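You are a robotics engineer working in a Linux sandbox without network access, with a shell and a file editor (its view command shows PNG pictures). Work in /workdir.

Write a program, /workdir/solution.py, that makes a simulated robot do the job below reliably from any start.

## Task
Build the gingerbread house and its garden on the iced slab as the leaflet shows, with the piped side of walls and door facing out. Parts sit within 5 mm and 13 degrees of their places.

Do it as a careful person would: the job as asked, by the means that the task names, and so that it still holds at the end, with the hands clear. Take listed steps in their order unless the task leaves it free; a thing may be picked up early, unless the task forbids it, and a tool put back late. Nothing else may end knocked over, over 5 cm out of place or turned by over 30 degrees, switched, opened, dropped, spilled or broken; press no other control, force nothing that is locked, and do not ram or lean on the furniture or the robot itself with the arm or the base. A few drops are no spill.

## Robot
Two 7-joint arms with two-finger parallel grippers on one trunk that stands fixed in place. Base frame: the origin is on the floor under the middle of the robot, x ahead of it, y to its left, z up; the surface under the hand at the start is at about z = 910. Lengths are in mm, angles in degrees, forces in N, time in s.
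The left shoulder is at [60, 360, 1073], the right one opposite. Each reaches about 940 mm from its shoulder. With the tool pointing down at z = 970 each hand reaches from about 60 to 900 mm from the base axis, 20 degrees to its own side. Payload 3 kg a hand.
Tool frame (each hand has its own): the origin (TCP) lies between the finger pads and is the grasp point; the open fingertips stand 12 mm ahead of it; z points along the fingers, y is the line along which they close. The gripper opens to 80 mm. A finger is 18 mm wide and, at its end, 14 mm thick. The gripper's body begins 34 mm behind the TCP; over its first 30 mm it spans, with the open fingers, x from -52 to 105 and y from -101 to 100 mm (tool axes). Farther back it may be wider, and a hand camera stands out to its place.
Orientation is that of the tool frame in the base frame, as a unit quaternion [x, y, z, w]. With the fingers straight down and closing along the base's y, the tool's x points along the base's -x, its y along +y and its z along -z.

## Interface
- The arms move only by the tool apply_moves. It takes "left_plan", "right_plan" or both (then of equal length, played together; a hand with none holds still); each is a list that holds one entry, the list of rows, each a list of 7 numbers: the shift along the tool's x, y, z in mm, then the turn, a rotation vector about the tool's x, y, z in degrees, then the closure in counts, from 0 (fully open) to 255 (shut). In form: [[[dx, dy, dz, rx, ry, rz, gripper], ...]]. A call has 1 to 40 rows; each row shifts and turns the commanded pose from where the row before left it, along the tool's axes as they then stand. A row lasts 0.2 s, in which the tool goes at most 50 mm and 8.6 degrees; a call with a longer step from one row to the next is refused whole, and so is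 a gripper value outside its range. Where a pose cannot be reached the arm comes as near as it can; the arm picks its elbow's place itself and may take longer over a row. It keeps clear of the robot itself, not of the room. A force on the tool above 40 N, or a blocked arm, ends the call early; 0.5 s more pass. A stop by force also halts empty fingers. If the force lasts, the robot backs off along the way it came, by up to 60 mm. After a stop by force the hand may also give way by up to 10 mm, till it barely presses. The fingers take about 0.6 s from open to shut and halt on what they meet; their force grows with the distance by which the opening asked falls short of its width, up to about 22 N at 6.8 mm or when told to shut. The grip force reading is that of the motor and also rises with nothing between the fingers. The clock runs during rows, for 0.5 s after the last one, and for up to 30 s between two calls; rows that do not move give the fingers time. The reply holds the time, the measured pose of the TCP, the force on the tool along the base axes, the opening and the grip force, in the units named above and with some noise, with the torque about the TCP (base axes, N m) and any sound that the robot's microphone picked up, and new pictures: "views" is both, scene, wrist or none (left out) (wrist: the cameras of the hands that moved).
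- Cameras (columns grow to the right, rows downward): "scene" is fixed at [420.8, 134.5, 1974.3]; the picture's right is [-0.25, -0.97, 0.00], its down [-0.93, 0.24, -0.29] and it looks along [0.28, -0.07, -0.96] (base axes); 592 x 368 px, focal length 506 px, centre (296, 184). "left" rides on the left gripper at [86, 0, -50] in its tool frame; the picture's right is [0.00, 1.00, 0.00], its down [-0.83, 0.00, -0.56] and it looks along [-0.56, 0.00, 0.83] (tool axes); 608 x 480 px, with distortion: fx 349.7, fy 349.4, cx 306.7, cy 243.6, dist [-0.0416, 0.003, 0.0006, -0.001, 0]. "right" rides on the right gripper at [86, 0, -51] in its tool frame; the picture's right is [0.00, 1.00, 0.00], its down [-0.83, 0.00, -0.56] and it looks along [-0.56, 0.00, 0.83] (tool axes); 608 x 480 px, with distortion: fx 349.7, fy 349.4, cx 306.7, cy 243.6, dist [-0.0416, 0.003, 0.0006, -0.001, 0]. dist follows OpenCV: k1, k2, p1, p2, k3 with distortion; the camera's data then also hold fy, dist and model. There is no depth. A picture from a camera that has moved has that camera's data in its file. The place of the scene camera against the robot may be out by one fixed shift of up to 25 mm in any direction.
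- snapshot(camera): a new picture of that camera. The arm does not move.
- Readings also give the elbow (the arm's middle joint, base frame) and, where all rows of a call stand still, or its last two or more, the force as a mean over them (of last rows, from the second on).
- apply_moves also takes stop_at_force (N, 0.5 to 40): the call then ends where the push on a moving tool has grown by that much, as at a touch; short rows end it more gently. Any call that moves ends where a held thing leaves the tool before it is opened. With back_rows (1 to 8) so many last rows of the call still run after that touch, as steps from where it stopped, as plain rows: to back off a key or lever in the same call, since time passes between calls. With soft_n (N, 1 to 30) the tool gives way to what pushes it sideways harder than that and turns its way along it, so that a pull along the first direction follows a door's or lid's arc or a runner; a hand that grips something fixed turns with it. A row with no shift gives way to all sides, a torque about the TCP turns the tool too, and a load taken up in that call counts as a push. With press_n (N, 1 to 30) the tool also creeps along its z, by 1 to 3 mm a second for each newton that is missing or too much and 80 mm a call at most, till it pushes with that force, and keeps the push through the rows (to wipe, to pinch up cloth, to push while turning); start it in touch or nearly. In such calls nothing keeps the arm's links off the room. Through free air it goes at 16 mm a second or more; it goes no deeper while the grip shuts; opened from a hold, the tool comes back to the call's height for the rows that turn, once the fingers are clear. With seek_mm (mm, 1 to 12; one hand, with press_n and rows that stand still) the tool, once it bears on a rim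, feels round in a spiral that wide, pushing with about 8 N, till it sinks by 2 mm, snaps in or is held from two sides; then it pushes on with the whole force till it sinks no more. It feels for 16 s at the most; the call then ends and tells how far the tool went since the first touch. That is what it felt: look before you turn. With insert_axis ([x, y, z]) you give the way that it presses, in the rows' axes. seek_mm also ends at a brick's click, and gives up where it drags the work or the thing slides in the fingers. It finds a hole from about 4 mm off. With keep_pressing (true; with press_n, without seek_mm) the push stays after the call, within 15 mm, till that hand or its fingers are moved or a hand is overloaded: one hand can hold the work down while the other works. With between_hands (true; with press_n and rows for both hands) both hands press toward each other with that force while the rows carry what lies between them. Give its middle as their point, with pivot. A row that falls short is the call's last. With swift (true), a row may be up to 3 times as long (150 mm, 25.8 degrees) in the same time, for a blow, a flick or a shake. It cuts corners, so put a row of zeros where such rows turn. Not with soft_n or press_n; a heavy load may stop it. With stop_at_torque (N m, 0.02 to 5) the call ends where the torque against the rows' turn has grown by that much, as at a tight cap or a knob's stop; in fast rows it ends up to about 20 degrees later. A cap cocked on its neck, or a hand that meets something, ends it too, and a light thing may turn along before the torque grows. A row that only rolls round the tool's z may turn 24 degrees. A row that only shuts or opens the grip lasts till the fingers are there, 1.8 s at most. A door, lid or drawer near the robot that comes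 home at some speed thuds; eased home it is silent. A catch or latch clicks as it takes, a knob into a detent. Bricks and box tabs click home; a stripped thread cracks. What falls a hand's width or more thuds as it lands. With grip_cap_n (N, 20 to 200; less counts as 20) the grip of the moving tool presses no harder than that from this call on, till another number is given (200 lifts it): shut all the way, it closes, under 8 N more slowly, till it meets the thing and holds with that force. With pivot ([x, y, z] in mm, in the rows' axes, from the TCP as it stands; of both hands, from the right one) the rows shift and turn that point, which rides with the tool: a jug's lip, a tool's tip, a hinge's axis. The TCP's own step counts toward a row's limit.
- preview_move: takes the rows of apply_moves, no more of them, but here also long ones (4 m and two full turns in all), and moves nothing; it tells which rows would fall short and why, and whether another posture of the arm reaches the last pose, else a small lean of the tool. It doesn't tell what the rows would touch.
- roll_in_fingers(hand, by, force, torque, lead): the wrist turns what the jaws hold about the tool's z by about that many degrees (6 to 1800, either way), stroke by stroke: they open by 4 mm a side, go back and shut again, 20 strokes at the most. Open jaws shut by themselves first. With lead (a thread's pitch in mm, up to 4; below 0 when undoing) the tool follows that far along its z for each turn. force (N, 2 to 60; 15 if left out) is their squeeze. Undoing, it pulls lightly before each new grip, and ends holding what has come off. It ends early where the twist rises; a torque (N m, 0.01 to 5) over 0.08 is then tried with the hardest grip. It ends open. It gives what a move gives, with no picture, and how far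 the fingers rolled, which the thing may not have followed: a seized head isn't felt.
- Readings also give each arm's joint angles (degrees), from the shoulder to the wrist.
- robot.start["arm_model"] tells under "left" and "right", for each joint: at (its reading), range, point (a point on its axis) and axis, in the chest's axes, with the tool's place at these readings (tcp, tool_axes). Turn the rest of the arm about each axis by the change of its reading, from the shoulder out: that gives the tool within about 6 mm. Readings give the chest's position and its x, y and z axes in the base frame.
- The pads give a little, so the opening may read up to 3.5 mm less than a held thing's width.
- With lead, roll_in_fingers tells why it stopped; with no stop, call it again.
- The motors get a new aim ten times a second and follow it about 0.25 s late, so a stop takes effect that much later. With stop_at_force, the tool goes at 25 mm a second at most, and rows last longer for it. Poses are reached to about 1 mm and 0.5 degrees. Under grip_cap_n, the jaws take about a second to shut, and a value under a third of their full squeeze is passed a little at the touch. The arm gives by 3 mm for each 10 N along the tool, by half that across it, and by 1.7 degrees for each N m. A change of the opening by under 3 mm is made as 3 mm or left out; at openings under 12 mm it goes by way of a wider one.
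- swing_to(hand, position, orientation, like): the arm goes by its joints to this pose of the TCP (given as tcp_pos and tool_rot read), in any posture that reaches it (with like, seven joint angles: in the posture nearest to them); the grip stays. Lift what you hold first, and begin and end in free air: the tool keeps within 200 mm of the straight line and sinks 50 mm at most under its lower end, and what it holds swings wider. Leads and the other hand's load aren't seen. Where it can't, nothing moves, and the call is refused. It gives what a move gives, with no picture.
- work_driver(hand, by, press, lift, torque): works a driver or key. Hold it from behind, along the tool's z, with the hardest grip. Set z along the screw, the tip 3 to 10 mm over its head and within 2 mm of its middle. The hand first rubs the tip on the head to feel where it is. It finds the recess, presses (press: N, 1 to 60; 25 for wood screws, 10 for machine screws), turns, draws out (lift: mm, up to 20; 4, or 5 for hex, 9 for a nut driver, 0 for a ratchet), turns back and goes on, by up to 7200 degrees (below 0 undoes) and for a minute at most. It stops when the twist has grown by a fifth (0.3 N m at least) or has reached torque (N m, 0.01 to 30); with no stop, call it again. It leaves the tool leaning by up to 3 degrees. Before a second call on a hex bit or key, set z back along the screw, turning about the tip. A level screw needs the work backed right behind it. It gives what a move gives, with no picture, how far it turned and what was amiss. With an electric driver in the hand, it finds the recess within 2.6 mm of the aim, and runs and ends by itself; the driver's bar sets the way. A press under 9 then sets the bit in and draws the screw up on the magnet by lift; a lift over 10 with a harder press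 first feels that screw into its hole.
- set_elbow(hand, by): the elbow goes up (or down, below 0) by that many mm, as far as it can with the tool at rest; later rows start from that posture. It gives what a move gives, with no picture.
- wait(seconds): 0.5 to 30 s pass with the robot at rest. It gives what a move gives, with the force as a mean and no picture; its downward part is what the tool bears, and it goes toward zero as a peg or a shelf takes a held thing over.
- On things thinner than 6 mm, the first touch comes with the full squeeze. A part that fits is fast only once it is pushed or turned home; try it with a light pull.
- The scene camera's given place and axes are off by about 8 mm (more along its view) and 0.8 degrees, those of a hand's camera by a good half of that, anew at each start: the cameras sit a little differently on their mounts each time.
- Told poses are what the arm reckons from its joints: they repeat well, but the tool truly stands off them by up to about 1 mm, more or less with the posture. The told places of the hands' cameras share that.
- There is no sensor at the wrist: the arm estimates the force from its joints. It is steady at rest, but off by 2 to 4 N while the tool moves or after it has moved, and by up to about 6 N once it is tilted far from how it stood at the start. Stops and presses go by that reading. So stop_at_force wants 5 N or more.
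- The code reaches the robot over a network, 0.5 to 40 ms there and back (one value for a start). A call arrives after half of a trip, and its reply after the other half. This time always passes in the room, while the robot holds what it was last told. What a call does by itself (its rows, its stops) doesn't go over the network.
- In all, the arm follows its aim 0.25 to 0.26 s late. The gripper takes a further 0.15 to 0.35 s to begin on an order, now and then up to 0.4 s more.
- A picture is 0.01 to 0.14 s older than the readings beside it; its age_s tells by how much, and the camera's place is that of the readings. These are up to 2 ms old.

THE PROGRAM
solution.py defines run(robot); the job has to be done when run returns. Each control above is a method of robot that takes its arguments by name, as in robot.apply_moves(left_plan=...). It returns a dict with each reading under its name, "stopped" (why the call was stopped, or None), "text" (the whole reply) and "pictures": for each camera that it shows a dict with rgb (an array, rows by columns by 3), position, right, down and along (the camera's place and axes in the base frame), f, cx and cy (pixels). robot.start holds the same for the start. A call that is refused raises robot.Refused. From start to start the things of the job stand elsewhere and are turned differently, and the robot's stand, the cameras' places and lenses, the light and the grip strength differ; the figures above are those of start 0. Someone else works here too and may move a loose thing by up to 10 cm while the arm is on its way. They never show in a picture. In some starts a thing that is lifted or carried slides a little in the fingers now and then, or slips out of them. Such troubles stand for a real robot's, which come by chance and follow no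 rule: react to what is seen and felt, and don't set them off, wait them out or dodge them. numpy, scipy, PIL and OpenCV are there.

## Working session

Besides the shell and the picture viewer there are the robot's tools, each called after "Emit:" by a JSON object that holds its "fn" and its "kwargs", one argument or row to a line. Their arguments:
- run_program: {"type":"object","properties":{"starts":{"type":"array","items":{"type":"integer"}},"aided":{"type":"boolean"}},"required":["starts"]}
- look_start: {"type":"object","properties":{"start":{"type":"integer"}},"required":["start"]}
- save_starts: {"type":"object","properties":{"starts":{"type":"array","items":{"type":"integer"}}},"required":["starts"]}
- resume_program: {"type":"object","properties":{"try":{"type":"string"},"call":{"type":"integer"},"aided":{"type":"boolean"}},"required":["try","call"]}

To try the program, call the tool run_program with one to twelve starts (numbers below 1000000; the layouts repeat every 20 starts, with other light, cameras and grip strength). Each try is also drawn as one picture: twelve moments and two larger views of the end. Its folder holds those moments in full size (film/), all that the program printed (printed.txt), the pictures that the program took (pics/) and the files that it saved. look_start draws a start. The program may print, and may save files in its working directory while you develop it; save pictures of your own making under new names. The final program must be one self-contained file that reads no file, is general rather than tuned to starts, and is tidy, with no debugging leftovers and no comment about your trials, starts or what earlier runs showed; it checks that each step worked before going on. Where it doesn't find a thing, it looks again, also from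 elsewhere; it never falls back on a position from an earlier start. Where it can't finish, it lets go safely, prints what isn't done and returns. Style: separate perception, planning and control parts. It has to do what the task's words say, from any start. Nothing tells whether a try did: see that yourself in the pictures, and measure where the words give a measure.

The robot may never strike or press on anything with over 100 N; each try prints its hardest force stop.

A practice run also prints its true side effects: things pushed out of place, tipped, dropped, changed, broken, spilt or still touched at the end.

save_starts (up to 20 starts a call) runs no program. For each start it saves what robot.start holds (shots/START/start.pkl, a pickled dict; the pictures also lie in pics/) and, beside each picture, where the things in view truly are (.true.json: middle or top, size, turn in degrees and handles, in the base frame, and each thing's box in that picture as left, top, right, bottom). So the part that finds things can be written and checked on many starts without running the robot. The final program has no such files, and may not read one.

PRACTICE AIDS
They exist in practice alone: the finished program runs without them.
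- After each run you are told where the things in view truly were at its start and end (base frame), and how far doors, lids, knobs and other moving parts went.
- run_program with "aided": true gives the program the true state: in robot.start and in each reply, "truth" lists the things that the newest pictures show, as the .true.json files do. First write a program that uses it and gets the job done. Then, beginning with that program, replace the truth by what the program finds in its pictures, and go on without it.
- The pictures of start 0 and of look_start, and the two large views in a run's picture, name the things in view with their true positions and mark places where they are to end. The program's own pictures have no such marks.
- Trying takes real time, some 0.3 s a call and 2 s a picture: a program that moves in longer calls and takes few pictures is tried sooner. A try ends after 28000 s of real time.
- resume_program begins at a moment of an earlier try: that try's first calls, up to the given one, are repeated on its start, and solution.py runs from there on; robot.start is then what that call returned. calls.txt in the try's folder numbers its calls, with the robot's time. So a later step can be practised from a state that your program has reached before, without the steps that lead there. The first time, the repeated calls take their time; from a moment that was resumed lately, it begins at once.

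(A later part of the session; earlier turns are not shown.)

```bash
cd /workdir && cat src/e_control.py; cat w/ds.py; cat w/dbg.py; cat w/sum.sh w/lg.sh w/build.sh
```

```text
# --------------------------------------------------------------------------------------------
# Control: the arms
# --------------------------------------------------------------------------------------------

HOVER = 20.0
GRIP_FORCE, NO_CAP, FIRM = 20.0, 200.0, 0.5
EASY_JOINTS = [0, -35, 0, 140, 0, 75, 0]


class Setback(Exception):
    """A step did not work; the message says what was seen or felt."""


class Slip(Setback):
    """The robot has felt a held thing leave the fingers."""


def paced(path, speed):
    """The poses, one for each row, that follow a path at up to speed mm a row, gently at both ends."""
    marks = np.r_[0, np.cumsum([stride(a, b) for a, b in itertools.pairwise(path)])]
    poses, done = [], 0.0
    while done < marks[-1] - 0.01:
        done = min(done + min(speed, 7 + 0.7 * done, 4 + 0.4 * (marks[-1] - done)), marks[-1])
        k = np.searchsorted(marks, done)
        poses.append(blend(path[k - 1], path[k], (done - marks[k - 1]) / (marks[k] - marks[k - 1])))
    return poses


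class Arm:
    """One arm with its hand and camera."""

    def __init__(self, rig, side):
        self.rig, self.side, self.camera, self.closure = rig, side, Camera(), 0
        start = rig.robot.start
        self.shoulder = np.add(start["chest position"], start["arm_model"][side]["point"][0])
        self.rest = shift(390, np.sign(self.shoulder[1]) * 500, TABLE + 260) @ DOWN
        self.hand = Thing("hand", hand_shape(80))
        self.read(start)

    @property
    def pose(self):
        return self.hand.pose

    @property
    def posture(self):
        return Posture(self.shoulder, self.pose)

    def read(self, reply):
        self.gap, self.force = reply[f"{self.side}_finger_gap"], np.array(reply[f"{self.side}_wrist_force"])
        self.grip_force, self.joints = reply[f"{self.side}_finger_force"], np.array(reply[f"{self.side}_joint angles"])
        pose = shift(*reply[f"{self.side}_tcp_pos"])
        pose[:3, :3] = Rotation.from_quat(reply[f"{self.side}_tool_rot"]).as_matrix()
        self.hand.pose, self.hand.shape = pose, hand_shape(round(self.gap))

    def play(self, poses, **options):
        """Plays one row for each pose, counted from where the tool is. Returns why it stopped early, or None."""
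        stopped, last = None, self.pose
        while poses and not stopped:
            chunk, poses = poses[:40], poses[40:]
            rows = [[*map(float, untwist(inverse(a) @ b)), self.closure] for a, b in itertools.pairwise([last, *chunk])]
            reply, last = self.rig.call("apply_moves", **{f"{self.side}_plan": [rows]}, **options), chunk[-1]
            stopped = reply["stopped"] or ("out of reach" if "out of reach" in reply["text"] else None)
        return stopped

    def follow(self, path, speed):
        """Follows a path through free air to its end."""
        stopped = self.play(paced([self.pose, *path], speed) + [path[-1]])
        if not stopped and stride(self.pose, path[-1]) > 5:
            stopped = self.play(paced([self.pose, path[-1]], speed) + [path[-1]])
        if stopped and "left the tool" in stopped:
            raise Slip(f"the {self.side} hand has lost its hold")
        if stopped or stride(self.pose, path[-1]) > 8:
            raise Setback(f"the {self.side} arm did not arrive ({stopped or 'it fell short'})")

    def feel_way(self, pose, speed=3.0, force=8.0):
        """Goes slowly straight to a pose, unless it meets something. Returns how far it stays short."""
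        self.play(paced([self.pose, pose], speed) + [pose], stop_at_force=force)
        return np.linalg.norm((pose - self.pose)[:3, 3])

    def settle(self, pose, point, tolerance=0.25):
        """Takes a pose so exactly that a point in the tool frame is within tolerance, sideways."""
        self.follow([pose], 6)
        for _ in range(4):
            error = apply(pose, point) - apply(self.pose, point)
            if np.linalg.norm(error[:2]) < tolerance:
                break
            self.follow([shift(*0.8 * error[:2]) @ self.pose], 6)

    def back_off(self):
        """Draws the fingers straight back from what lies between them."""
        self.follow([self.pose @ shift(z=-STANDOFF)], 10)

    def rise(self, height):
        """Goes straight up by a height, or as much of it as the arm reaches."""
        self.play(paced([self.pose, shift(z=height) @ self.pose], 10))

    def press(self, pose, force=17.0):
        """Goes down towards a pose till the fingertips touch, and then bears on what they touch."""
        self.feel_way(pose, 3, 6)
        for _ in range(8):
            if self.force[2] > force:
                return
            self.play([shift(z=-np.clip((force - self.force[2]) / 3, 1, 3)) @ self.pose] * 3)
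        raise Setback("the fingertips find nothing to bear on")

    def set_opening(self, gap):
        """Takes the fingers to a width, or as far as what lies between them allows, and waits till they rest."""
        self.closure, cap = round(255 * (1 - gap / 80)), NO_CAP if gap else GRIP_FORCE
        for _ in range(5):
            before = self.gap
            if not self.play([self.pose], grip_cap_n=cap) and (abs(self.gap - before) < 0.4 or self.gap > 79):
                return

    def holds(self, width, least=0.2):
        """Whether the fingers bear on something of about this width with at least a given force."""
        forces = []
        while len(forces) < 4 and sum(forces) < 4:
            self.play([self.pose])
            forces.append(self.grip_force)
        return np.mean(forces) > least and -4.5 < self.gap - width < 2.5

    def grasp(self, width, squeeze):
        """Shuts the fingers, or squeezes a soft part, anew and a little tighter if it gives. Returns whether they hold."""
        opening = width - squeeze if squeeze else 0
        self.set_opening(opening)
        for _ in range(3 if squeeze else 0):
            if self.holds(width, FIRM):
                return True
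            opening = min(opening, self.gap - 0.9)
            self.set_opening(width + 3.5)
            self.set_opening(opening)
        return self.holds(width, FIRM)


class Rig:
    """Both arms, kept out of each other's way."""

    def __init__(self, robot, world):
        self.robot, self.world = robot, world
        self.arms = self.left, self.right = Arm(self, "left"), Arm(self, "right")
        self.lowest = TABLE + 150

    def call(self, control, **arguments):
        """Uses one of the robot's controls and takes in the readings."""
        try:
            reply = getattr(self.robot, control)(**arguments)
        except self.robot.Refused as refusal:
            raise Setback(f"the robot refused: {refusal}") from refusal
        for arm in self.arms:
            arm.read(reply)
        return reply

    def other(self, arm):
        return self.right if arm is self.left else self.left

    def idle_arms(self):
        return [arm for arm in self.arms if not self.world.load(arm.hand)]

    def nearer_arm(self, point):
        return min(self.idle_arms(), key=lambda arm: np.linalg.norm(point - arm.shoulder))

    def heights(self, margin):
        world = self.world
        things = [thing for thing in [*world.scene(), world.backdrop]
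                  if thing.known and thing.carrier not in (self.left.hand, self.right.hand)]
        return HeightMap(things, margin, self.lowest)

    def bulk(self, arm):
        """Points in the tool frame that cover the hand and what it holds."""
        load = [apply(part.local, part.shape.cloud) for part in self.world.load(arm.hand)]
        return np.vstack([hand_points(min(arm.gap, 80)), *load])

    def path_to(self, arm, target):
        return route(arm.shoulder, arm.pose, target, self.bulk(arm), self.heights(22 if arm in self.idle_arms() else 14))

    def room_on_way(self, arm, poses):
        """How near an arm comes to the other one, as that stands, at some poses."""
        return Posture(arm.shoulder, poses).room_from(self.other(arm).posture).min()

    def go(self, arm, target):
        """Takes the hand, and what it holds, over everything on the table to a pose."""
        if stride(arm.pose, target) >= 1:
            arm.follow(self.path_to(arm, target), 40 if arm in self.idle_arms() else 24)

    def travel(self, arm, target):
        """Goes to a pose; an idle arm in the way gives way."""
        if stride(arm.pose, target) < 1:
            return
        other = self.other(arm)
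        if arm in self.idle_arms() and abs(arm.joints[2]) > 45:
            self.raise_elbow(arm)
        self.make_way(arm, self.path_to(arm, target))
        try:
            self.go(arm, target)
        except Slip:
            raise
        except Setback:
            if other not in self.idle_arms() or stride(other.pose, other.rest) < 10:
                raise
            self.withdraw(other)
            self.go(arm, target)

    def retreat(self, arm):
        """Where a hand is out of the other's way: at rest, or with a load on its own side near the table's front."""
        if arm in self.idle_arms():
            return arm.rest
        pose = placed_at((450, np.sign(arm.shoulder[1]) * 200, TABLE + 100), DOWN)
        return shift(z=self.heights(14).lift(Posture(arm.shoulder, pose), self.bulk(arm))[0]) @ pose

    def withdraw(self, arm):
        """Takes a hand out of the other's way. If the other arm bars the way back, that one goes first."""
        other = self.other(arm)
        mine, theirs = (self.room_on_way(each, self.path_to(each, self.retreat(each))) for each in (arm, other))
        if mine < min(25, theirs - 15):
            self.go(other, self.retreat(other))
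        try:
            self.go(arm, self.retreat(arm))
        except Slip:
            raise
        except Setback:
            self.go(other, self.retreat(other))
            self.go(arm, self.retreat(arm))

    def make_way(self, arm, poses):
        if self.other(arm) in self.idle_arms() and self.room_on_way(arm, poses) < 25:
            self.withdraw(self.other(arm))

    def raise_elbow(self, arm):
        """Brings an arm whose elbow has wandered to the side back to its usual posture, at its place of rest."""
        with contextlib.suppress(Setback):
            self.withdraw(arm)
        self.call("swing_to", hand=arm.side, position=arm.rest[:3, 3].tolist(), like=EASY_JOINTS,
                  orientation=Rotation.from_matrix(arm.rest[:3, :3]).as_quat().tolist())

    def shot(self, arm, picture=None):
        """A new picture of an arm's camera, or a given one, with the hands as they stand."""
        picture = picture or self.robot.snapshot(camera=arm.side)["pictures"][arm.side]
        return Shot(picture, arm.camera, [Thing("hand", each.hand.shape, pose=each.pose) for each in self.arms])

    def viewpoints(self, arm, point, distances, avoided=None):
        """Where an arm can look at a point from, clear of the given poses of the other arm."""
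        other = self.other(arm)
        if avoided is None:
            avoided = other.rest if other in self.idle_arms() else other.pose
        views = Viewpoints(arm.shoulder, point, distances, self.heights(22), Posture(other.shoulder, avoided))
        if not len(views.poses):
            raise Setback(f"the {arm.side} camera cannot get a view")
        return views

    def look_from(self, arm, pose):
        self.travel(arm, pose)
        if arm.closure:
            arm.set_opening(80)
        return self.shot(arm)

    def look_at(self, arm, point, distance, azimuth, depression):
        """A picture of a point from about the given side, counted from the way that the arm points."""
        views = self.viewpoints(arm, point, (distance, 1.25 * distance))
        return self.look_from(arm, views.nearest(heading(point - arm.shoulder) + azimuth, depression))


"loads the shots that dbg.py saved in a run folder"
from lib import *
def world_of(d):
    w=World();names={t.name:t for t in [w.slab,w.rack,w.board,w.backdrop,*w.parts]}
    for n,(p,c) in d['world'].items(): names[n].local=p
    for n,(p,c) in d['world'].items():
        if c in names: names[n].put_on(names[c])
    return w
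class Run:
        s.d={int(f[-7:-4]):f for f in glob.glob(f'/workdir/runs/{path}/s[0-9]*.pkl')}
        s.cams={'left':Camera(),'right':Camera()}
        s.last=s.raw(max(s.d))
        for c,(m,g) in zip(s.cams.values(),s.last['mounts']): c.mount.value=m;c.gains=g
    def raw(s,n): return pickle.load(open(s.d[n],'rb'))
    def world(s,n=None): return world_of(s.last if n is None else s.raw(n))
    def shot(s,n):
        d=s.raw(n);p=dict(d['picture']);p['rgb']=cv2.imdecode(d['jpg'],1)
        sh=Shot(p,s.cams[d['side']],[Thing('hand',hand_shape(round(g)),pose=q) for g,q in d['hands']]);sh.n=n
        return sh
def crop(shot,point,h=60,scale=3,things=(),img=None):
    im=np.uint8(shot.rgb[:,:,::-1]) if img is None else np.uint8(np.dstack([img]*3)*255)
    im=cv2.resize(im,None,fx=scale,fy=scale,interpolation=cv2.INTER_CUBIC)
    for t in things:
        for c in t.colours:
            l,_=outline(t,c,[],shot.pose[:3,3])
            for p in shot.project(apply(t.pose,l)): cv2.circle(im,tuple(np.int32((p+.5)*scale)),1,(255,0,255),-1)
    c=np.int32(shot.project(np.array(point,float))*scale);H=h*scale
    im=cv2.copyMakeBorder(im,H,H,H,H,0);c=np.clip(c,0,[im.shape[1]-2*H,im.shape[0]-2*H])
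    return cv2.rotate(im[c[1]:c[1]+2*H,c[0]:c[0]+2*H],cv2.ROTATE_180)
def recal(st):
    r=Run(f'008_start{st}');m,P=pickle.load(open('recal.pkl','rb'))[st]
    for k,c in r.cams.items(): c.mount.value=m[k]
    w=r.world();w.slab.pose=P
    return r,w
def plan_view(shot,frame,xr,yr,z,s=3,shape=None):
    a=np.arange(yr[1],yr[0],-1/s);b=np.arange(xr[1],xr[0],-1/s);A,B=np.meshgrid(a,b)
    uv=shot.project(apply(frame,np.dstack([B,A,A*0+z]))).astype('f4')
    im=np.uint8(np.clip(cv2.remap(shot.rgb,uv[...,0],uv[...,1],cv2.INTER_CUBIC),0,255))[:,:,::-1].copy()
    for v in range(int(yr[0])//20*20+20,int(yr[1]),20): x=int((yr[1]-v)*s);cv2.putText(im,str(v),(x-10,im.shape[0]-12),0,.35,(255,0,0));cv2.line(im,(x,im.shape[0]-8),(x,im.shape[0]),(255,0,0))
    for v in range(int(xr[0])//20*20+20,int(xr[1]),20): y=int((xr[1]-v)*s);cv2.putText(im,str(v),(9,y+3),0,.35,(255,0,0));cv2.line(im,(0,y),(8,y),(255,0,0))
    if shape:
        for c,p in shape.pieces:
            cv2.polylines(im,[cv2.convexHull(np.int32(np.c_[(yr[1]-p[:,1])*s,(xr[1]-p[:,0])*s]))],True,(0,255,0),1)
    return im
def refit_tray(w,tray,shots):
    parts=w.load(tray);pieces=[(c,apply(p.local,k)) for p in parts for c,k in p.shape.pieces]
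    t=Thing('t',Shape(tray.shape.pieces+pieces),('brown','green'),tray.pose);u=Unknown(t,[10,10,.5,0,0,4]);fit([u],shots,[],(8,4,3,2));tray.pose=t.pose
    t.colours=('wood','brown','green');u2=Unknown(t,[.01]*6);fit([u2],shots,[],(4,2));return u,u2
def state_world(run,call):
    d=pickle.load(open(f'/workdir/runs/{run}/st{call:04d}.pkl','rb'));w=World();names={t.name:t for t in [w.slab,w.rack,w.board,w.backdrop,*w.parts]}
    for n,(p,c) in d['world'].items(): names[n].local,names[n].carrier=p,names.get(c)
    return w
class FA:
    def __init__(s,side): s.side=side;s.shoulder=np.array([60,360 if side=='left' else -360,1073.])
ARMS=[FA('left'),FA('right')]
def show(plan): return [f'{h.arm.side} g{h.grip.cost:.1f} c{h.cost:.1f} gap{h.gap} {h.part[:3,3]} z{h.tool[:3,2]}' for h in plan] if plan else None


# ---- debugging aids
import pickle as _pk, time as _time, traceback as _tb
np.set_printoptions(precision=2, suppress=True, linewidth=200)
_N = dict(call=0, shot=0, truth={}, part=None)
_F = open('log.txt', 'w')
def _log(*a): _F.write(' '.join([f"[{_N['call']} {_time.process_time():.0f}s]", *map(str, a)]) + '\n'); _F.flush()
_print = print
_P = []
class _Stop(Exception): pass
LIMIT, RESUME, DROPS, UNTIL, SKIP, TRIES = 9, None, {}, None, (), 4
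def print(*a):
    _log('PRINT', *a); _P.append(a[0])
    if len(_P) > LIMIT: raise _Stop()
class _Spy:
    def __init__(s, r): s.r = r; s.start = r.start; s.Refused = r.Refused; s.last = r.start
    def __getattr__(s, n):
        def f(**k):
            _N['call'] += 1
            rep = getattr(s.r, n)(**k)
            if rep.get('truth'): _N['truth'] = rep['truth']
            if n != 'snapshot':
                s.last = rep
                t = [l[:260] for l in rep.get('text', '').split('\n') if l and not l.startswith(('left_', 'right_', 'chest', 't:', 'left joints allow', 'right joints allow', 'stops so far', 'truth'))]
                if t: _log('   TEXT', t)
            return rep
        return f
_rig_init = Rig.__init__
def _ri(s, robot, world): _rig_init(s, _Spy(robot), world); _N['rig'] = s
Rig.__init__ = _ri
_shot = Rig.shot
def _sh(s, arm, picture=None):
    picture = picture or s.robot.snapshot(camera=arm.side)["pictures"][arm.side]
    shot = _shot(s, arm, picture); _N['shot'] += 1; shot.n = _N['shot']
    w = s.world
    _pk.dump(dict(jpg=cv2.imencode('.jpg', np.asarray(picture['rgb']), [cv2.IMWRITE_JPEG_QUALITY, 97, cv2.IMWRITE_JPEG_SAMPLING_FACTOR, cv2.IMWRITE_JPEG_SAMPLING_FACTOR_444])[1],
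        picture={k: v for k, v in picture.items() if k != 'rgb'}, side=arm.side, call=_N['call'], truth=_N['truth'],
        hands=[(a.gap, a.pose) for a in s.arms], mounts=[(a.camera.mount.value, a.camera.gains) for a in s.arms],
        world={t.name: (t.pose, t.carrier.name if t.carrier else None) for t in w.scene() + [w.backdrop] if t.known}), open(f's{shot.n:03d}.pkl', 'wb'))
    return shot
Rig.shot = _sh
_fit = fit
def fit(unknowns, shots, scene, *a, **k):
    r = _fit(unknowns, shots, scene, *a, **k)
    if not _N.get('quiet'): _log('  fit', [getattr(s, 'n', 0) for s in shots], *[f'{u.thing.name} ' + '+'.join(f'{sum(m.matched for m in u.matches if m.shot is s)}/{sum(m.expected for m in u.matches if m.shot is s)}' for s in shots) + f' d{u.offset.value}' for u in unknowns])
    else: _N['quiet'].append(f'{unknowns[0].matched}/{unknowns[0].expected}')
    return r
def _true(part):
    T = _N['truth']; T = T.get('things', []) if isinstance(T, dict) else T
    T = [t for t in T if 'centre' in t and part.name.split()[-1] in t['name']]
    if not T or not part.known: return ''
    t = min(T, key=lambda t: np.linalg.norm(t['centre'] - part.middle))
    return f"belief-truth {part.middle - t['centre']} size {t.get('size')}"
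def _wrap(cls, name, after=None, before=None):
    f = getattr(cls, name)
    def g(s, *a, **k):
        if before: before(s, *a, **k)
        r = f(s, *a, **k)
        if after: after(s, r, *a, **k)
        return r
    setattr(cls, name, g)
def _q(s, r, part, shots, guesses):
    q = _N.pop('quiet'); _log('  recognise', [x.n for x in shots], part.name, f'{r:.2f}', *q[1:], part.middle, 'x', part.pose[:3, 0], 'z', part.pose[:3, 2], _true(part))
_wrap(Finder, 'recognise', _q, lambda s, *a: _N.__setitem__('quiet', ['']))
_wrap(Carry, 'measure', lambda s, r, *a: _log('  measured', untwist(inverse(s.world.slab.pose @ s.goal) @ s.part.pose) if hasattr(s, 'goal') else '', 'in hand', untwist(s.part.local @ s.grip.pose), _true(s.part)))
_wrap(Finder, 'in_place', lambda s, r, part, shots: _log('  IN PLACE', part.name, r, np.array(misfit(part, s.world.slab.pose @ part.seat)), apply(part.local, part.shape.middle) - apply(part.seat, part.shape.middle), _true(part)))
_wrap(Arm, 'feel_way', lambda s, r, *a, **k: _log('  feel', s.side, f'short {r:.1f}', s.force))
_wrap(Arm, 'play', lambda s, r, poses, **k: _M.write(f"{_N['call']} {s.side} {len(poses)} {untwist(inverse(poses[-1]) @ s.pose) if poses else None} {s.pose[:3, 3]} {s.force} {s.gap} {s.rig.robot.last[s.side + '_finger_force']} {s.joints.round().astype(int)} {str(r)[:30] if r else ''}\n"))
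_M = open('moves.txt', 'w', buffering=1)
_wrap(Arm, 'press', lambda s, r, *a, **k: _log('  press', s.side, s.force, s.pose[:3, 3]))
_wrap(Arm, 'set_opening', lambda s, r, gap: gap != 80 and _log('  opening', s.side, gap, s.gap, s.rig.robot.last[s.side + '_finger_force']))
_wrap(Builder, 'plan', lambda s, t, part, target: _log('  plan', part.name, *([f'| {h.arm.side} g{h.grip.cost:.1f} c{h.cost:.1f} gap{h.gap} at{h.grip.pose[:3, 3]} z{h.tool[:3, 2]}' for h in t] if t else ['NONE'])))
_wrap(Arm, 'holds', lambda s, r, *a: (not r or s.grip_force < 5) and _log('  holds', s.side, r, a, s.gap, s.grip_force))
_wrap(Slider, 'relocate', lambda s, r, move: _log('  slid', s.tray.name, move, s.moved, heading(s.tray.pose[:3, 0])))
_persist = persist
def _things(w): return [w.slab, w.rack, w.board, w.backdrop, *w.parts]
def _save(what):
    b = _N['builder']; _N['step'] = _N.get('step', 0) + 1
    _pk.dump(dict(what=what, call=_N['call'], shot=_N['shot'], world={t.name: (t.local, t.carrier.name if t.carrier else None) for t in _things(b.world)},
        arms=[(a.camera.mount.value, a.camera.gains, a.closure) for a in b.rig.arms], moved=b.slab.moved, mishap=b.mishap,
        start={k: b.rig.robot.start[k] for k in ('arm_model', 'chest position')}), open(f"st{_N['call']:04d}.pkl", 'wb'))
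def persist(what, attempts, step, *a):
    if attempts < 6: return _persist(what, attempts, step, *a)
    if UNTIL and UNTIL in what: raise _Stop()
    if any(k in what for k in SKIP): return True
    def logged(*a): _log('=====', what); _save(what); step(*a)
    if not _persist(what, TRIES, logged, *a): print('FAILED', what); _N['builder'].mishap = False
    return True
_binit, _steps = Builder.__init__, Builder.steps
def _bi(s, robot):
    _N['builder'] = s
    if not RESUME: return _binit(s, robot)
    d = _N['resumed'] = _pk.load(open('/workdir/runs/' + RESUME, 'rb'))
    for k, v in d['start'].items(): robot.start.setdefault(k, v)
    _binit(s, robot); _N['call'], _N['shot'] = d['call'], d['shot']; names = {t.name: t for t in _things(s.world)}
    for n, (p, c) in d['world'].items(): names[n].local, names[n].carrier = p, names.get(c)
    for a, (m, g, c) in zip(s.rig.arms, d['arms']): a.camera.mount.value, a.camera.gains, a.closure = m, g, c
    s.slab.moved, s.mishap, s.rig.lowest = d['moved'], d['mishap'], TABLE + 50
def _st(s):
    steps = _steps(s)
    return steps[[x[0] for x in steps].index(_N['resumed']['what']):] if RESUME else steps
Builder.__init__, Builder.steps = _bi, _st
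_travel = Rig.travel
def _tr(s, arm, target):
    load = s.world.load(arm.hand)
    if load and load[0].name in DROPS:
        path = s.path_to(arm, target); far = np.linalg.norm((path - path[0])[:, :2, 3], axis=1)
        s.make_way(arm, path); arm.follow(path[:max(3, np.searchsorted(far, min(DROPS.pop(load[0].name), far[-1])))], 24)
        _log('  DROP at', load[0].middle); arm.set_opening(80)
        raise Setback('forced drop')
    _travel(s, arm, target)
Rig.travel = _tr
_run = run
def run(robot):
    try: _run(robot)
    except _Stop: pass
    except Exception: _log(_tb.format_exc()); _print(_tb.format_exc()[-600:])
    _print(len(_P), 'prints;', *[p for p in _P if p.startswith('FAILED')], _P[-1:])
    _log('END', _N['rig'].robot.last.get('t'))
#!/bin/bash
# sum.sh run : steps with trouble
grep -E "PRINT|IN PLACE.*False|END|DROP|slid|heard|Trace|Error" /workdir/runs/$1/log.txt | sed 's/ size .*//; s/  */ /g' | cut -c1-${W:-200}
#!/bin/bash
# lg.sh run from to [grep -v pattern]
sed -n "/=====.*$2/,/=====.*$3/p" /workdir/runs/$1/log.txt | sed 's/ size .*//; s/  */ /g; s/-0\. /0 /g; s/ 0\. / 0 /g' | grep -Ev "${4:-XXXX}" | cut -c1-${W:-180}
#!/bin/bash
cd /workdir
cat src/[a-y]_*.py > solution.py
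for x in "$@"; do cat w/$x.py >> solution.py; done
python -c "import ast;ast.parse(open('solution.py').read())" && wc -l solution.py
```

```bash
cd /workdir && cat src/d_planning.py
```

```text
# --------------------------------------------------------------------------------------------
# Planning: reach, clearance, routes, viewpoints and grasps
# --------------------------------------------------------------------------------------------

DOWN = turn(y=180)
STANDOFF = 60.0
FULL_REACH = 712.0
UPPER_ARM, FOREARM, WRIST_OFFSET, WRIST_TO_TCP = 326.6, 392.8, 88.0, 207.0
HAND_BALLS = np.array([(0, y, -70, 45) for y in (-68, -23, 23, 68)]
                      + [(88, 0, -70, 32), (0, 0, -15, 45), (0, 0, -140, 55), (0, 0, -215, 62)], float)
UNDERSIDE = unit(box((-1, 0, 1), (-1, 0, 1), (-1,)))


class Posture:
    """How an arm stands, elbow up, for each of a stack of tool poses."""

    def __init__(self, shoulder, poses):
        self.poses = poses = np.reshape(poses, (-1, 4, 4))
        axis = poses[:, :3, 2]
        forearm = unit(poses[:, :3, 3] - WRIST_TO_TCP * axis - shoulder)
        for _ in range(4):
            outwards = unit(forearm - axis * dot(forearm, axis))
            wrist = poses[:, :3, 3] - WRIST_TO_TCP * axis - WRIST_OFFSET * outwards
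            along, span = unit(wrist - shoulder), np.linalg.norm(wrist - shoulder, axis=1, keepdims=True)
            above, length = unit(UP - along * along[:, 2:]), np.clip(span, 200, UPPER_ARM + FOREARM - 1)
            ahead = (UPPER_ARM ** 2 - FOREARM ** 2 + length ** 2) / (2 * length)
            rise = np.sqrt(UPPER_ARM ** 2 - ahead ** 2)
            slope = np.arctan2(rise, length - ahead) + np.radians(12.1)
            forearm = along * np.cos(slope) - above * np.sin(slope)
        elbow = shoulder + ahead * along + rise * above
        self.reach, self.bend = span[:, 0], angle_between(forearm, axis)
        self.swivel = angle_between(np.cross(forearm, axis), np.cross(above, along))
        roll = np.degrees(np.arctan2(dot(outwards, poses[:, :3, 1]), -dot(outwards, poses[:, :3, 0])))[:, 0]
        self.roll = (225 - np.sign(shoulder[1]) * roll) % 360 - 225
        self.links = np.stack([elbow + (wrist - elbow) * share for share in np.linspace(0, 1, 6)], 1)

    @property
    def strain(self):
        """Zero for an easy pose, growing towards the joints' ends, and infinite beyond them."""
        shares = np.array([(self.reach - 680) / (FULL_REACH - 680), (400 - self.reach) / 100, (40 - self.bend) / 32,
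                           (self.bend - 140) / 25, (self.swivel - 60) / 50, (np.abs(self.roll + 45) - 120) / 35])
        return np.where(shares.max(0) > 1, np.inf, 2 * (np.maximum(shares, 0) ** 2).sum(0))

    @property
    def underside(self):
        return np.concatenate([self.links[:, k, None] + 70 * UNDERSIDE for k in (3, 4, 5)], 1)

    def balls(self):
        """Centres and radii of balls that cover the arm."""
        centres = np.concatenate([self.links, apply(self.poses, HAND_BALLS[:, :3])], 1)
        return centres, np.r_[np.full(self.links.shape[1], 75), HAND_BALLS[:, 3]]

    def room_from(self, other):
        """For each pose, the distance to the nearest part of another arm's postures."""
        (mine, radii), (theirs, _) = self.balls(), other.balls()
        distances = np.linalg.norm(mine[:, None, :, None] - theirs[None, :, None], axis=-1)
        return (distances - radii[:, None] - radii).min((1, 2, 3))

    def forearm_room(self, other):
        """For each pose, the forearm's distance from another arm in its pose of the same index."""
        theirs, radii = other.balls()
        return (np.linalg.norm(self.links[:, :, None] - theirs[:, None], axis=-1) - 75 - radii).min((1, 2))


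class HeightMap:
    """The heights that a travelling hand has to stay above: the things' tops with a margin."""

    CELL, CORNER, SIZE = 4.0, np.array([0.0, -900.0]), (350, 450)

    def __init__(self, things, margin, lowest):
        tops = np.full(self.SIZE, -np.inf, np.float32)
        for thing in things:
            points = apply(thing.pose, thing.shape.cloud)
            np.maximum.at(tops, self.cells(points), points[:, 2])
        width = 2 * round(margin / self.CELL) + 1
        grown = cv2.dilate(tops, cv2.getStructuringElement(cv2.MORPH_ELLIPSE, (width, width)))
        self.heights = np.maximum(grown + margin, lowest)

    def cells(self, points):
        cells = np.clip(((points[..., :2] - self.CORNER) / self.CELL).astype(int), 0, np.subtract(self.SIZE, 1))
        return cells[..., 0], cells[..., 1]

    def lift(self, posture, points):
        """How far each pose has to rise for the arm, and points that ride on the tool, to be clear."""
        points = np.concatenate([apply(posture.poses, points), posture.underside], 1)
        return np.maximum((self.heights[self.cells(points)] - points[..., 2]).max(1), 0)


def hand_points(gap):
    cloud = hand_shape(10 * int(np.ceil(gap / 10))).cloud
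    return cloud[cloud[:, 2] > -112]


def stride(a, b):
    """The length of a move, with a degree counted as five millimetres."""
    step = untwist(inverse(a) @ b)
    return max(np.linalg.norm(step[:3]), 5 * np.linalg.norm(step[3:]))


def blend(a, b, share):
    return a @ twist(share * untwist(inverse(a) @ b))


def glide(shoulder, start, end):
    """Close poses from start to end in a straight line, rolling the way that the wrist can follow."""
    tilt = aligning(start[:3, 2], end[:3, 2])
    roll = untwist(inverse(tilt @ start) @ end)[5]
    paths = []
    for way in (roll, roll - np.copysign(360, roll)):
        shares = np.linspace(0, 1, int(max(stride(start, end), 5 * abs(way)) / 12) + 2)
        paths.append(np.array([placed_at(start[:3, 3] + share * (end - start)[:3, 3],
                                         twist(share * untwist(tilt)) @ start @ turn(z=share * way)) for share in shares]))
    return min(paths, key=lambda path: np.abs(np.diff(Posture(shoulder, path).roll)).max() > 180)


def eased(shoulder, path):
    """The path with the tool leaning outwards wherever the arm would not reach otherwise."""
    path = path.copy()
    for _ in range(40):
        for k in np.nonzero(Posture(shoulder, path).reach > FULL_REACH + 1)[0]:
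            axis = unit(np.cross(path[k, :3, 3] - shoulder, UP))
            path[k] = about(path[k, :3, 3], turn(*axis)) @ path[k]
    return path


def route(shoulder, start, end, points, heights):
    """A path that rises as far as needed, crosses over all that is in the way, and comes down."""
    path = glide(shoulder, start, end)
    for _ in range(3):
        levels = path[:, 2, 3] + heights.lift(Posture(shoulder, eased(shoulder, path)), points)
        path[:, 2, 3] = np.minimum(np.maximum.accumulate(levels), np.maximum.accumulate(levels[::-1])[::-1])
        steps = np.arange(len(path))
        path[:, 2, 3] = (path[:, 2, 3] - 12 * np.abs(steps[:, None] - steps)).max(1)
    rise, descent = glide(shoulder, start, path[0]), glide(shoulder, path[-1], end)
    return np.concatenate([[start], eased(shoulder, np.concatenate([rise[1:-1], path, descent[1:-1]])), [end]])


class Viewpoints:
    """The poses from which an arm's camera can look at a point, clear of the scene and the other arm."""

    def __init__(self, shoulder, point, distances, heights, other=None):
        grid = np.array(list(itertools.product(range(-180, 180, 15), range(25, 100, 10), distances, (0, -14, 14))))
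        azimuth, depression = np.radians(grid[:, :2].T)
        sights = np.c_[np.cos(depression) * np.cos(azimuth), np.cos(depression) * np.sin(azimuth), -np.sin(depression)]
        eyes = point - grid[:, 2:3] * sights
        poses = np.tile(np.eye(4), (len(grid), 1, 1))
        poses[:, :3, :3] = Rotation.from_euler("ZY", np.c_[grid[:, 0], 124 + grid[:, 1] + grid[:, 3]], True).as_matrix()
        poses[:, :3, 3] = eyes - poses[:, :3, :3] @ CAMERA_IN_TOOL[:3, 3]
        costs = Posture(shoulder, poses).strain + np.abs(grid[:, 3]) / 20
        keep = np.nonzero(np.isfinite(costs))[0]
        posture = Posture(shoulder, poses[keep])
        free = heights.lift(posture, hand_points(80)[::3]) <= 0
        keep = keep[free if other is None else free & (posture.room_from(other) > 35)]
        self.point, self.poses, self.eyes, self.costs = point, poses[keep], eyes[keep], costs[keep]

    def nearest(self, azimuth, depression):
        """The pose that looks most nearly in the given direction."""
        wish = apply(turn(z=azimuth) @ turn(y=depression), (1, 0, 0))
        askew = (np.degrees(np.arctan2(-self.poses[:, 0, 1], self.poses[:, 1, 1])) - azimuth + 180) % 360 - 180
        return self.poses[np.argmin(self.costs + angle_between(self.point - self.eyes, wish) / 6 + np.abs(askew) / 30)]

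    def best_for(self, sights, start):
        """The pose whose pictures tell most about a thing's pose.

        Each sight gives the thing at one of its stations, the other things, and another eye that sees it there.
        """
        known = [np.diag(np.array([5, 5, 5, 8, 8, 8]) ** -2.0) + information(*sight) for sight in sights]
        costs = self.costs + np.array([stride(start, pose) for pose in self.poses]) / 500
        lever = np.r_[1, 1, 1, np.full(3, np.radians(sights[0][0].shape.radius))] ** 2
        tried = []
        for k in np.argsort(costs):
            if len(tried) < 30 and all(np.linalg.norm(self.eyes[k] - self.eyes[j]) > 70 for _, j in tried):
                doubts = [np.diag(inverse(before + information(thing, others, self.eyes[k]))) @ lever
                          for before, (thing, others, _) in zip(known, sights)]
                tried.append((3 * np.log(doubts).mean() + costs[k], k))
        return self.poses[min(tried)[1]]


def information(thing, others, eye):
    """The normal matrix that a picture from eye would add to the fit of a thing's pose."""
    total = np.zeros((6, 6))
    for colour in thing.colours:
        local, across = outline(thing, colour, others, eye)
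        pull = across / dot(across, across)
        slopes = np.c_[pull, np.radians(np.cross(local - thing.shape.middle, pull))]
        total += slopes.T @ slopes
    return total


class Surroundings:
    """The things near some poses of a part, for exact checks of a hand's clearance."""

    def __init__(self, world, part, poses):
        things, middles, backdrop = world.scene(part), apply(poses, [part.shape.middle]), world.backdrop
        near = [thing for thing in things if np.linalg.norm(thing.middle - middles, axis=-1).min() < thing.shape.radius + 170]
        self.trays = [(inverse(thing.pose), thing.shape) for thing in near if not isinstance(thing, Part)]
        self.edges, self.points = (
            np.vstack([np.zeros((0, 3))] + [apply(thing.pose, thing.shape.cloud if of_parts else thing.shape.edges[0])
                                            for thing in near if isinstance(thing, Part) == of_parts])
            for of_parts in (False, True))
        self.backdrop, self.heights = backdrop, HeightMap(things, 10, TABLE + 20)

    def room(self, pose, gap):
        """The hand's distance from the surroundings, up to 8 mm; that from table and trays counts double."""
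        corners = apply(pose, hand_shape(gap).corners)
        low = corners[corners[:, 2] < TABLE + 32]
        room = 2 * min([corners[:, 2].min() - TABLE]
                       + [shape.distance(apply(back, low)).min() for back, shape in self.trays if len(low)])
        if room > 1:
            room = min(room, hand_room(pose, gap, self.points))
        return min(room, 2 * hand_room(pose, gap, self.edges)) if room > 1 else room

    def hindrance(self, shoulder, tools):
        """For each tool pose, the cost of the arm's strain and of its nearness to the scene and the leaflet."""
        posture = Posture(shoulder, tools)
        corners = apply(inverse(self.backdrop.pose) @ tools, hand_shape(40).corners)
        depths = -self.backdrop.shape.distance(corners.reshape(-1, 3)).reshape(len(tools), -1).min(1)
        costs = np.maximum(posture.strain, Posture(shoulder, shift(z=20) @ tools).strain) + np.maximum(depths, 0) / 10
        return np.where(self.heights.lift(posture, np.zeros((0, 3))) > 0, np.inf, costs)


def hand_room(pose, gap, points):
    """The hand's distance from points, counted up to 8 mm."""
    local = pose[:3, :3].T @ (points - pose[:3, 3]).T
    x, y, z = np.abs(local[0]), np.abs(local[1]), local[2]
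    near = ((z < -26) & (((x < 31) & (y < 110)) | ((y < 27) & (x < 115)))) | ((z < 20) & (x < 19) & (y < gap / 2 + 34))
    return hand_shape(gap).distance(local.T[near]).min(initial=8.0) if near.any() else 8.0


@dataclass
class Hold:
    """An arm's grip on a part at some pose, and the opening with which the fingers come or go."""
    cost: float
    arm: object
    grip: Grip
    part: np.ndarray
    gap: int

    @property
    def tool(self):
        return self.part @ self.grip.pose


class Station:
    """One end of a part's way: the poses that it may have there, each with a cost.

    Where it is picked up, it may be lying otherwise till the fingers shut.
    """

    def __init__(self, world, part, poses, costs, lying=None):
        self.part, self.poses, self.costs, self.lying = part, poses, costs, lying
        self.around = Surroundings(world, part, poses)

    @functools.cache
    def arm_costs(self, arm, grip):
        across = np.maximum(-self.poses[:, 1, 3] * np.sign(arm.shoulder[1]), 0) / 100
        return self.around.hindrance(arm.shoulder, self.poses @ grip.pose) + self.costs + across

    def best_hold(self, arm, grip, limit):
        """The hold with this arm and grip that is easiest and has most room, if one costs less than limit."""
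        best, costs = None, self.arm_costs(arm, grip)
        for k in np.argsort(costs):
            if not costs[k] < limit:
                break
            tool = self.poses[k] @ grip.pose
            own_points = apply(self.poses[k] if self.lying is None else self.lying, self.part.shape.cloud)
            shut_room = self.around.room(tool, round(grip.width))
            for play in (9, 6, 3.5):
                gap, cost = min(80, round(grip.width + 2 * play)), costs[k] + (9 - play) / 6
                needed = max(6 / (max(limit - cost, 0) + 1), 1)
                room = min(shut_room, 2 * hand_room(tool, gap, own_points)) if cost < limit and shut_room > needed else 0
                for step in (0, 15, 35, STANDOFF):
                    for way in (tool @ shift(z=-step), shift(z=step) @ tool)[:1 + bool(step)]:
                        room = min(room, self.around.room(way, gap)) if room > needed else room
                if room > needed:
                    limit = cost + max(6 / room - 1, 0)
                    best = Hold(limit, arm, grip, self.poses[k], gap)
        return best


def level(part):
    """A part's pose; one with several like sides is turned about its own axis so that its y axis lies most nearly level."""
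    if part.kind.round:
        return part.pose @ turn(z=heading(part.pose[2, :2]))
    return min(part.pose @ part.kind.symmetries, key=lambda pose: abs(pose[2, 1]))


def tip_towards(pose, direction):
    """The shift of a tool that brings the fingertips' foremost edge in a direction to where the TCP was."""
    return shift(-9 * np.sign(np.round(pose[:3, 0] @ direction, 3)), 0, -FINGERTIP)


def spare_grips(part):
    """Grips from above on the spans of a part as it lies; the shallower ones stop just short of the table."""
    grips, down = [], -level(part)[2, :3]
    for closing, width, point in part.kind.spans:
        towards = unit(down - closing * (down @ closing))
        for depth in (2.3, 6) * bool(towards @ down > 0.6):
            grips += [Grip(shift(*depth * towards) @ grip.pose @ tip_towards(grip.pose, towards), width, grip.cost)
                      for grip in pinches(closing, width, [point], range(-45, 46, 15), cost=4 - depth / 6, towards=towards)]
    return grips


def source_of(world, part):
    """Where a part is picked up. A lying rod swings into line as the fingers shut."""
    poses = level(part) @ part.kind.symmetries
    swings = (0, -12, 12, -24, 24) if part.kind is WAFERS else (0,)
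    return Station(world, part, np.concatenate([about(part.middle, turn(z=swing)) @ poses for swing in swings]),
                   np.repeat(np.abs(swings) / 4, len(poses)), part.pose)


def plan_transfer(arms, grips, source, target, limit=24.0):
    """The holds, at pick and put, with which one hand most easily takes a part from a source to a target."""
    options = [(grip.cost + source.arm_costs(arm, grip).min() + target.arm_costs(arm, grip).min(), arm, grip)
               for arm, grip in itertools.product(arms, grips)]
    best = None
    for bound, arm, grip in sorted(options, key=lambda option: option[0]):
        if bound >= limit:
            break
        pick = source.best_hold(arm, grip, limit - grip.cost - target.arm_costs(arm, grip).min())
        put = pick and target.best_hold(arm, grip, limit - grip.cost - pick.cost)
        if put:
            best, limit = [pick, put], grip.cost + pick.cost + put.cost - 0.3
    return best


@functools.cache
def room_between_hands(giving, taking):
    """How near two hands on one part come to each other while one arrives and the other leaves."""
    points, other = hand_points(giving.width + 18)[::3], hand_shape(min(80, round(taking.width + 18)))
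    return min(other.distance(apply(inverse(taking.pose @ shift(z=-come)) @ giving.pose @ shift(z=-go), points)).min()
               for come, go in ((0, 0), (30, 0), (STANDOFF, 0), (0, 30), (0, STANDOFF)))


def meeting(part, pick, put, spot, heights):
    """The cost and the part's pose for passing it from one hand to the other above a spot."""
    poses = ANY_TURNS @ shift(*-part.shape.middle)
    poses[:, :3, 3] += spot
    slants = np.array([angle_between((poses @ hold.grip.pose)[:, :3, 2], -UP) for hold in (pick, put)])
    poses, costs = poses[slants.max(0) < 110], ((slants / 60) ** 2).sum(0)[slants.max(0) < 110]
    if not len(poses):
        return np.inf, None
    poses[:, 2, 3] += np.max([heights.lift(Posture(hold.arm.shoulder, poses @ hold.grip.pose), hand_shape(80).corners)
                              for hold in (pick, put)], 0)
    for back in (0, 2 * STANDOFF):
        giver, taker = (Posture(hold.arm.shoulder, poses @ hold.grip.pose @ shift(z=-back)) for hold in (pick, put))
        room = np.minimum(giver.forearm_room(taker), taker.forearm_room(giver))
        costs = costs + (giver.strain + taker.strain) / 2 + np.maximum(60 - room, 0) / 10
    return costs.min(), poses[costs.argmin()]


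def plan_handover(arms, grips, source, target, spot, heights, limit=36.0):
    """The holds with which one hand picks a part up and gives it above a spot, and the other takes and puts it."""
    picks, puts = (list(filter(None, (station.best_hold(arm, grip, 16) for arm, grip in itertools.product(arms, choice))))
                   for station, choice in ((source, grips), (target, source.part.kind.grips)))
    pairs = [(pick.grip.cost + pick.cost + 2 * (put.grip.cost + put.cost), pick, put)
             for pick, put in itertools.product(picks, puts) if pick.arm is not put.arm]
    best = None
    for bound, pick, put in sorted(pairs, key=lambda pair: pair[0])[:600]:
        room = room_between_hands(pick.grip, put.grip) if bound < limit else 0
        if room > 5 and bound + 40 / room < limit:
            cost, pose = meeting(source.part, pick, put, spot, heights)
            if bound + 40 / room + cost < limit:
                give, take = (Hold(cost, hold.arm, hold.grip, pose, min(80, round(hold.grip.width + 18))) for hold in (pick, put))
                best, limit = [pick, give, take, put], bound + 40 / room + cost - 0.5
    return best


def seat_of(world, part):
    """Where a part may be let go in or just over its seat."""
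    seats, lifts = world.slab.pose @ part.seat @ part.kind.symmetries, (0, 2, 4, 6)
    return Station(world, part, np.concatenate([shift(z=lift) @ seats for lift in lifts]), np.repeat(lifts, len(seats)))


def settled(part, pose, trays):
    """A part's pose after it has sunk straight onto the tray or the table under its middle."""
    above = np.r_[apply(pose, part.shape.middle)[:2], TABLE + 100]
    surface = max(above[2] - cast(trays, above, above - UP[None])[0][0], TABLE)
    return shift(z=surface - apply(pose, part.shape.corners)[:, 2].min()) @ pose


def clearance(part, pose, things):
    """The least distance of a part at a pose from things, leaving out what it merely rests on."""
    points = apply(shift(z=3) @ pose, part.shape.cloud)
    return min((thing.shape.distance(apply(inverse(thing.pose), points)).min() for thing in things
                if np.linalg.norm(thing.middle - points[0]) < thing.shape.radius + 2 * part.shape.radius + 15), default=15)


def in_slabs_way(world, points, margin=0.0):
    """Whether any of the points lies on the slab or where it may be drawn to."""
    points = apply(inverse(world.slab.pose), points)[..., :2]
    return (np.abs(points - (-105, 0)) < np.add((225, 170), margin)).all(-1).any()


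def parking_for(world, part, rest, beside_slab=False):
    """Where a part may be let go lying in a given way: on a free spot of the board or near the table's front.

    A gumdrop may lean a little, since it then drops onto its foot.
    """
    others = [thing for thing in world.scene(part) if thing is not world.board]
    points = np.vstack([apply(thing.pose, thing.shape.cloud) for thing in others])
    zones = [apply(world.board.pose, box(range(-88, -57, 10), range(25, 160, 10), (0,)))] * int(part.shape.radius < 60)
    zones += [box((430,), range(y, y + 200, 20), (TABLE,)) for y in ((-320, 140) if beside_slab else (-200, 20))]
    leans = (0, 10, 20, 30) if part.kind in GUMDROP_KINDS.values() else (0,)
    goals, costs = [], []
    for spots in zones:
        spot = max(spots, key=lambda spot: np.linalg.norm((points - spot)[:, :2], axis=1).min())
        for yaw, lean in itertools.product(range(0, 360, 15), leans):
            goal = placed_at(spot, turn(z=yaw) @ turn(y=-lean) @ rest) @ shift(*-part.shape.middle)
            goals.append(shift(z=1) @ settled(part, goal, [world.board]))
            in_the_way = beside_slab and in_slabs_way(world, apply(goal, part.shape.corners), 10)
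            costs.append((lean / 15) ** 2 + max(12 - clearance(part, goals[-1], others), 0)
                         + max(3 - clearance(part, goals[-1], [world.board]), 0) * 5 + 100 * in_the_way)
    return Station(world, part, np.array(goals), np.array(costs))


def openness(arms, part, pose, obstacles):
    """How well a part lies for being taken, in mm: with room from the points that stand higher, and within easy reach."""
    points = apply(pose, part.shape.cloud)
    room = KDTree(obstacles[obstacles[:, 2] > points[:, 2].min() + 3, :2]).query(points[:, :2])[0].min()
    reach = min(np.linalg.norm(points.mean(0) - arm.shoulder) for arm in arms)
    return min(room, 70) - max(reach - 640, 0) / 3


def drag_moves(arms, world, part):
    """The level moves that bring a part into the open, over known table and past other things, best first."""
    others, trays = world.scene(part), [world.slab, world.rack, world.board]
    obstacles = np.vstack([apply(thing.pose, thing.shape.cloud) for thing in others])
    least, before = min(clearance(part, part.pose, others), 2) - 1.5, openness(arms, part, part.pose, obstacles)
    ups = [pose[:3, :3] @ rest[2, :3] for pose in part.pose @ part.kind.symmetries for rest in part.kind.rests]
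    flat = about(part.middle, aligning(max(ups, key=lambda up: up[2]), UP)) @ part.pose
    options = []
    for way in np.vstack([(tray.pose @ spins(24 if tray is world.slab else 4))[:, :3, 0] for tray in trays]):
        for length in range(10, 261, 10):
            end = settled(part, shift(*length * way) @ flat, trays)
            safe = np.abs(apply(np.array([end, part.pose]), [part.shape.middle])[:, 0, :2] - (650, 0)) / (230, 420)
            if safe[0].max() > max(safe[1].max(), 1) or clearance(part, shift(*length * way) @ part.pose, others) < least:
                break
            gain = openness(arms, part, end, obstacles) - before
            options += [(length / 8 - gain, length * way)] * bool(gain > 5)
    return [move for _, move in sorted(options, key=lambda option: option[0])]


def plan_drag(arms, world, part):
    """The arm, tool pose and level move with which shut fingertips, bearing on a part, drag it into the open."""
    cloud = apply(part.pose, part.shape.cloud)
    spots = (part.middle + box(*[np.array([0, -0.4, 0.4]) * part.shape.radius] * 2, (0,)))[:, :2]
    under = [cloud[np.linalg.norm(cloud[:, :2] - spot, axis=1) < 5] for spot in spots]
    tops = [np.r_[points[:, :2].mean(0), points[:, 2].max()] for points in under if len(points) > 3]
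    tools = np.array([shift(*top) @ spin @ lean @ tip_towards(lean, -UP) for top in tops
                      for lean in (turn(y=180), turn(y=200), turn(y=160), turn(y=220)) for spin in spins(12)])
    for move in drag_moves(arms, world, part)[:40]:
        around = Surroundings(world, part, np.array([part.pose, shift(*move) @ part.pose]))
        costs = np.array([around.hindrance(arm.shoulder, tools) + around.hindrance(arm.shoulder, shift(*move) @ tools)
                          for arm in arms]) + np.arange(len(tools)) / 50
        for a, t in zip(*np.unravel_index(np.argsort(costs, None), costs.shape)):
            steps = [*np.linspace(0, 1, 6)[:, None] * move, 30 * UP, 60 * UP, move + 30 * UP]
            if costs[a, t] < 20 and all(around.room(shift(*step) @ tools[t], 0) > 3 for step in steps):
                return arms[a], tools[t], move
    return None


def footprint_room(tray, others, move):
    """The least distance from other things that a tray keeps while it slides by a level move."""
    points = np.vstack([apply(thing.pose, thing.shape.cloud) for thing in others])
    points = apply(inverse(tray.pose), points[points[:, 2] < TABLE + 25])
    low, high = tray.shape.corners.min(0)[:2], tray.shape.corners.max(0)[:2]
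    steps = np.linspace(0, 1, 12)[:, None, None] * (move @ tray.pose[:3, :3])[:2]
    return np.maximum(low - points[:, :2] + steps, points[:, :2] - steps - high).max(2).min()


def plan_draw(tray, shoulder, point, reach, others):
    """The shortest slide of a tray, clear of other things, that brings a point on it within reach of a shoulder."""
    moves = box(range(0, -241, -8), range(-32, 33, 8), (0,))
    excess = np.linalg.norm((apply(tray.pose, point) + moves - shoulder)[:, :2], axis=1) - reach
    costs = np.linalg.norm(moves * [1, 1.5, 1], axis=1) + 20 * np.maximum(excess, 0)
    wanted = min(footprint_room(tray, others, np.zeros(3)), 8)
    return moves[min(np.argsort(costs)[:100],
                     key=lambda k: costs[k] + 15 * max(wanted - footprint_room(tray, others, moves[k]), 0))]
```

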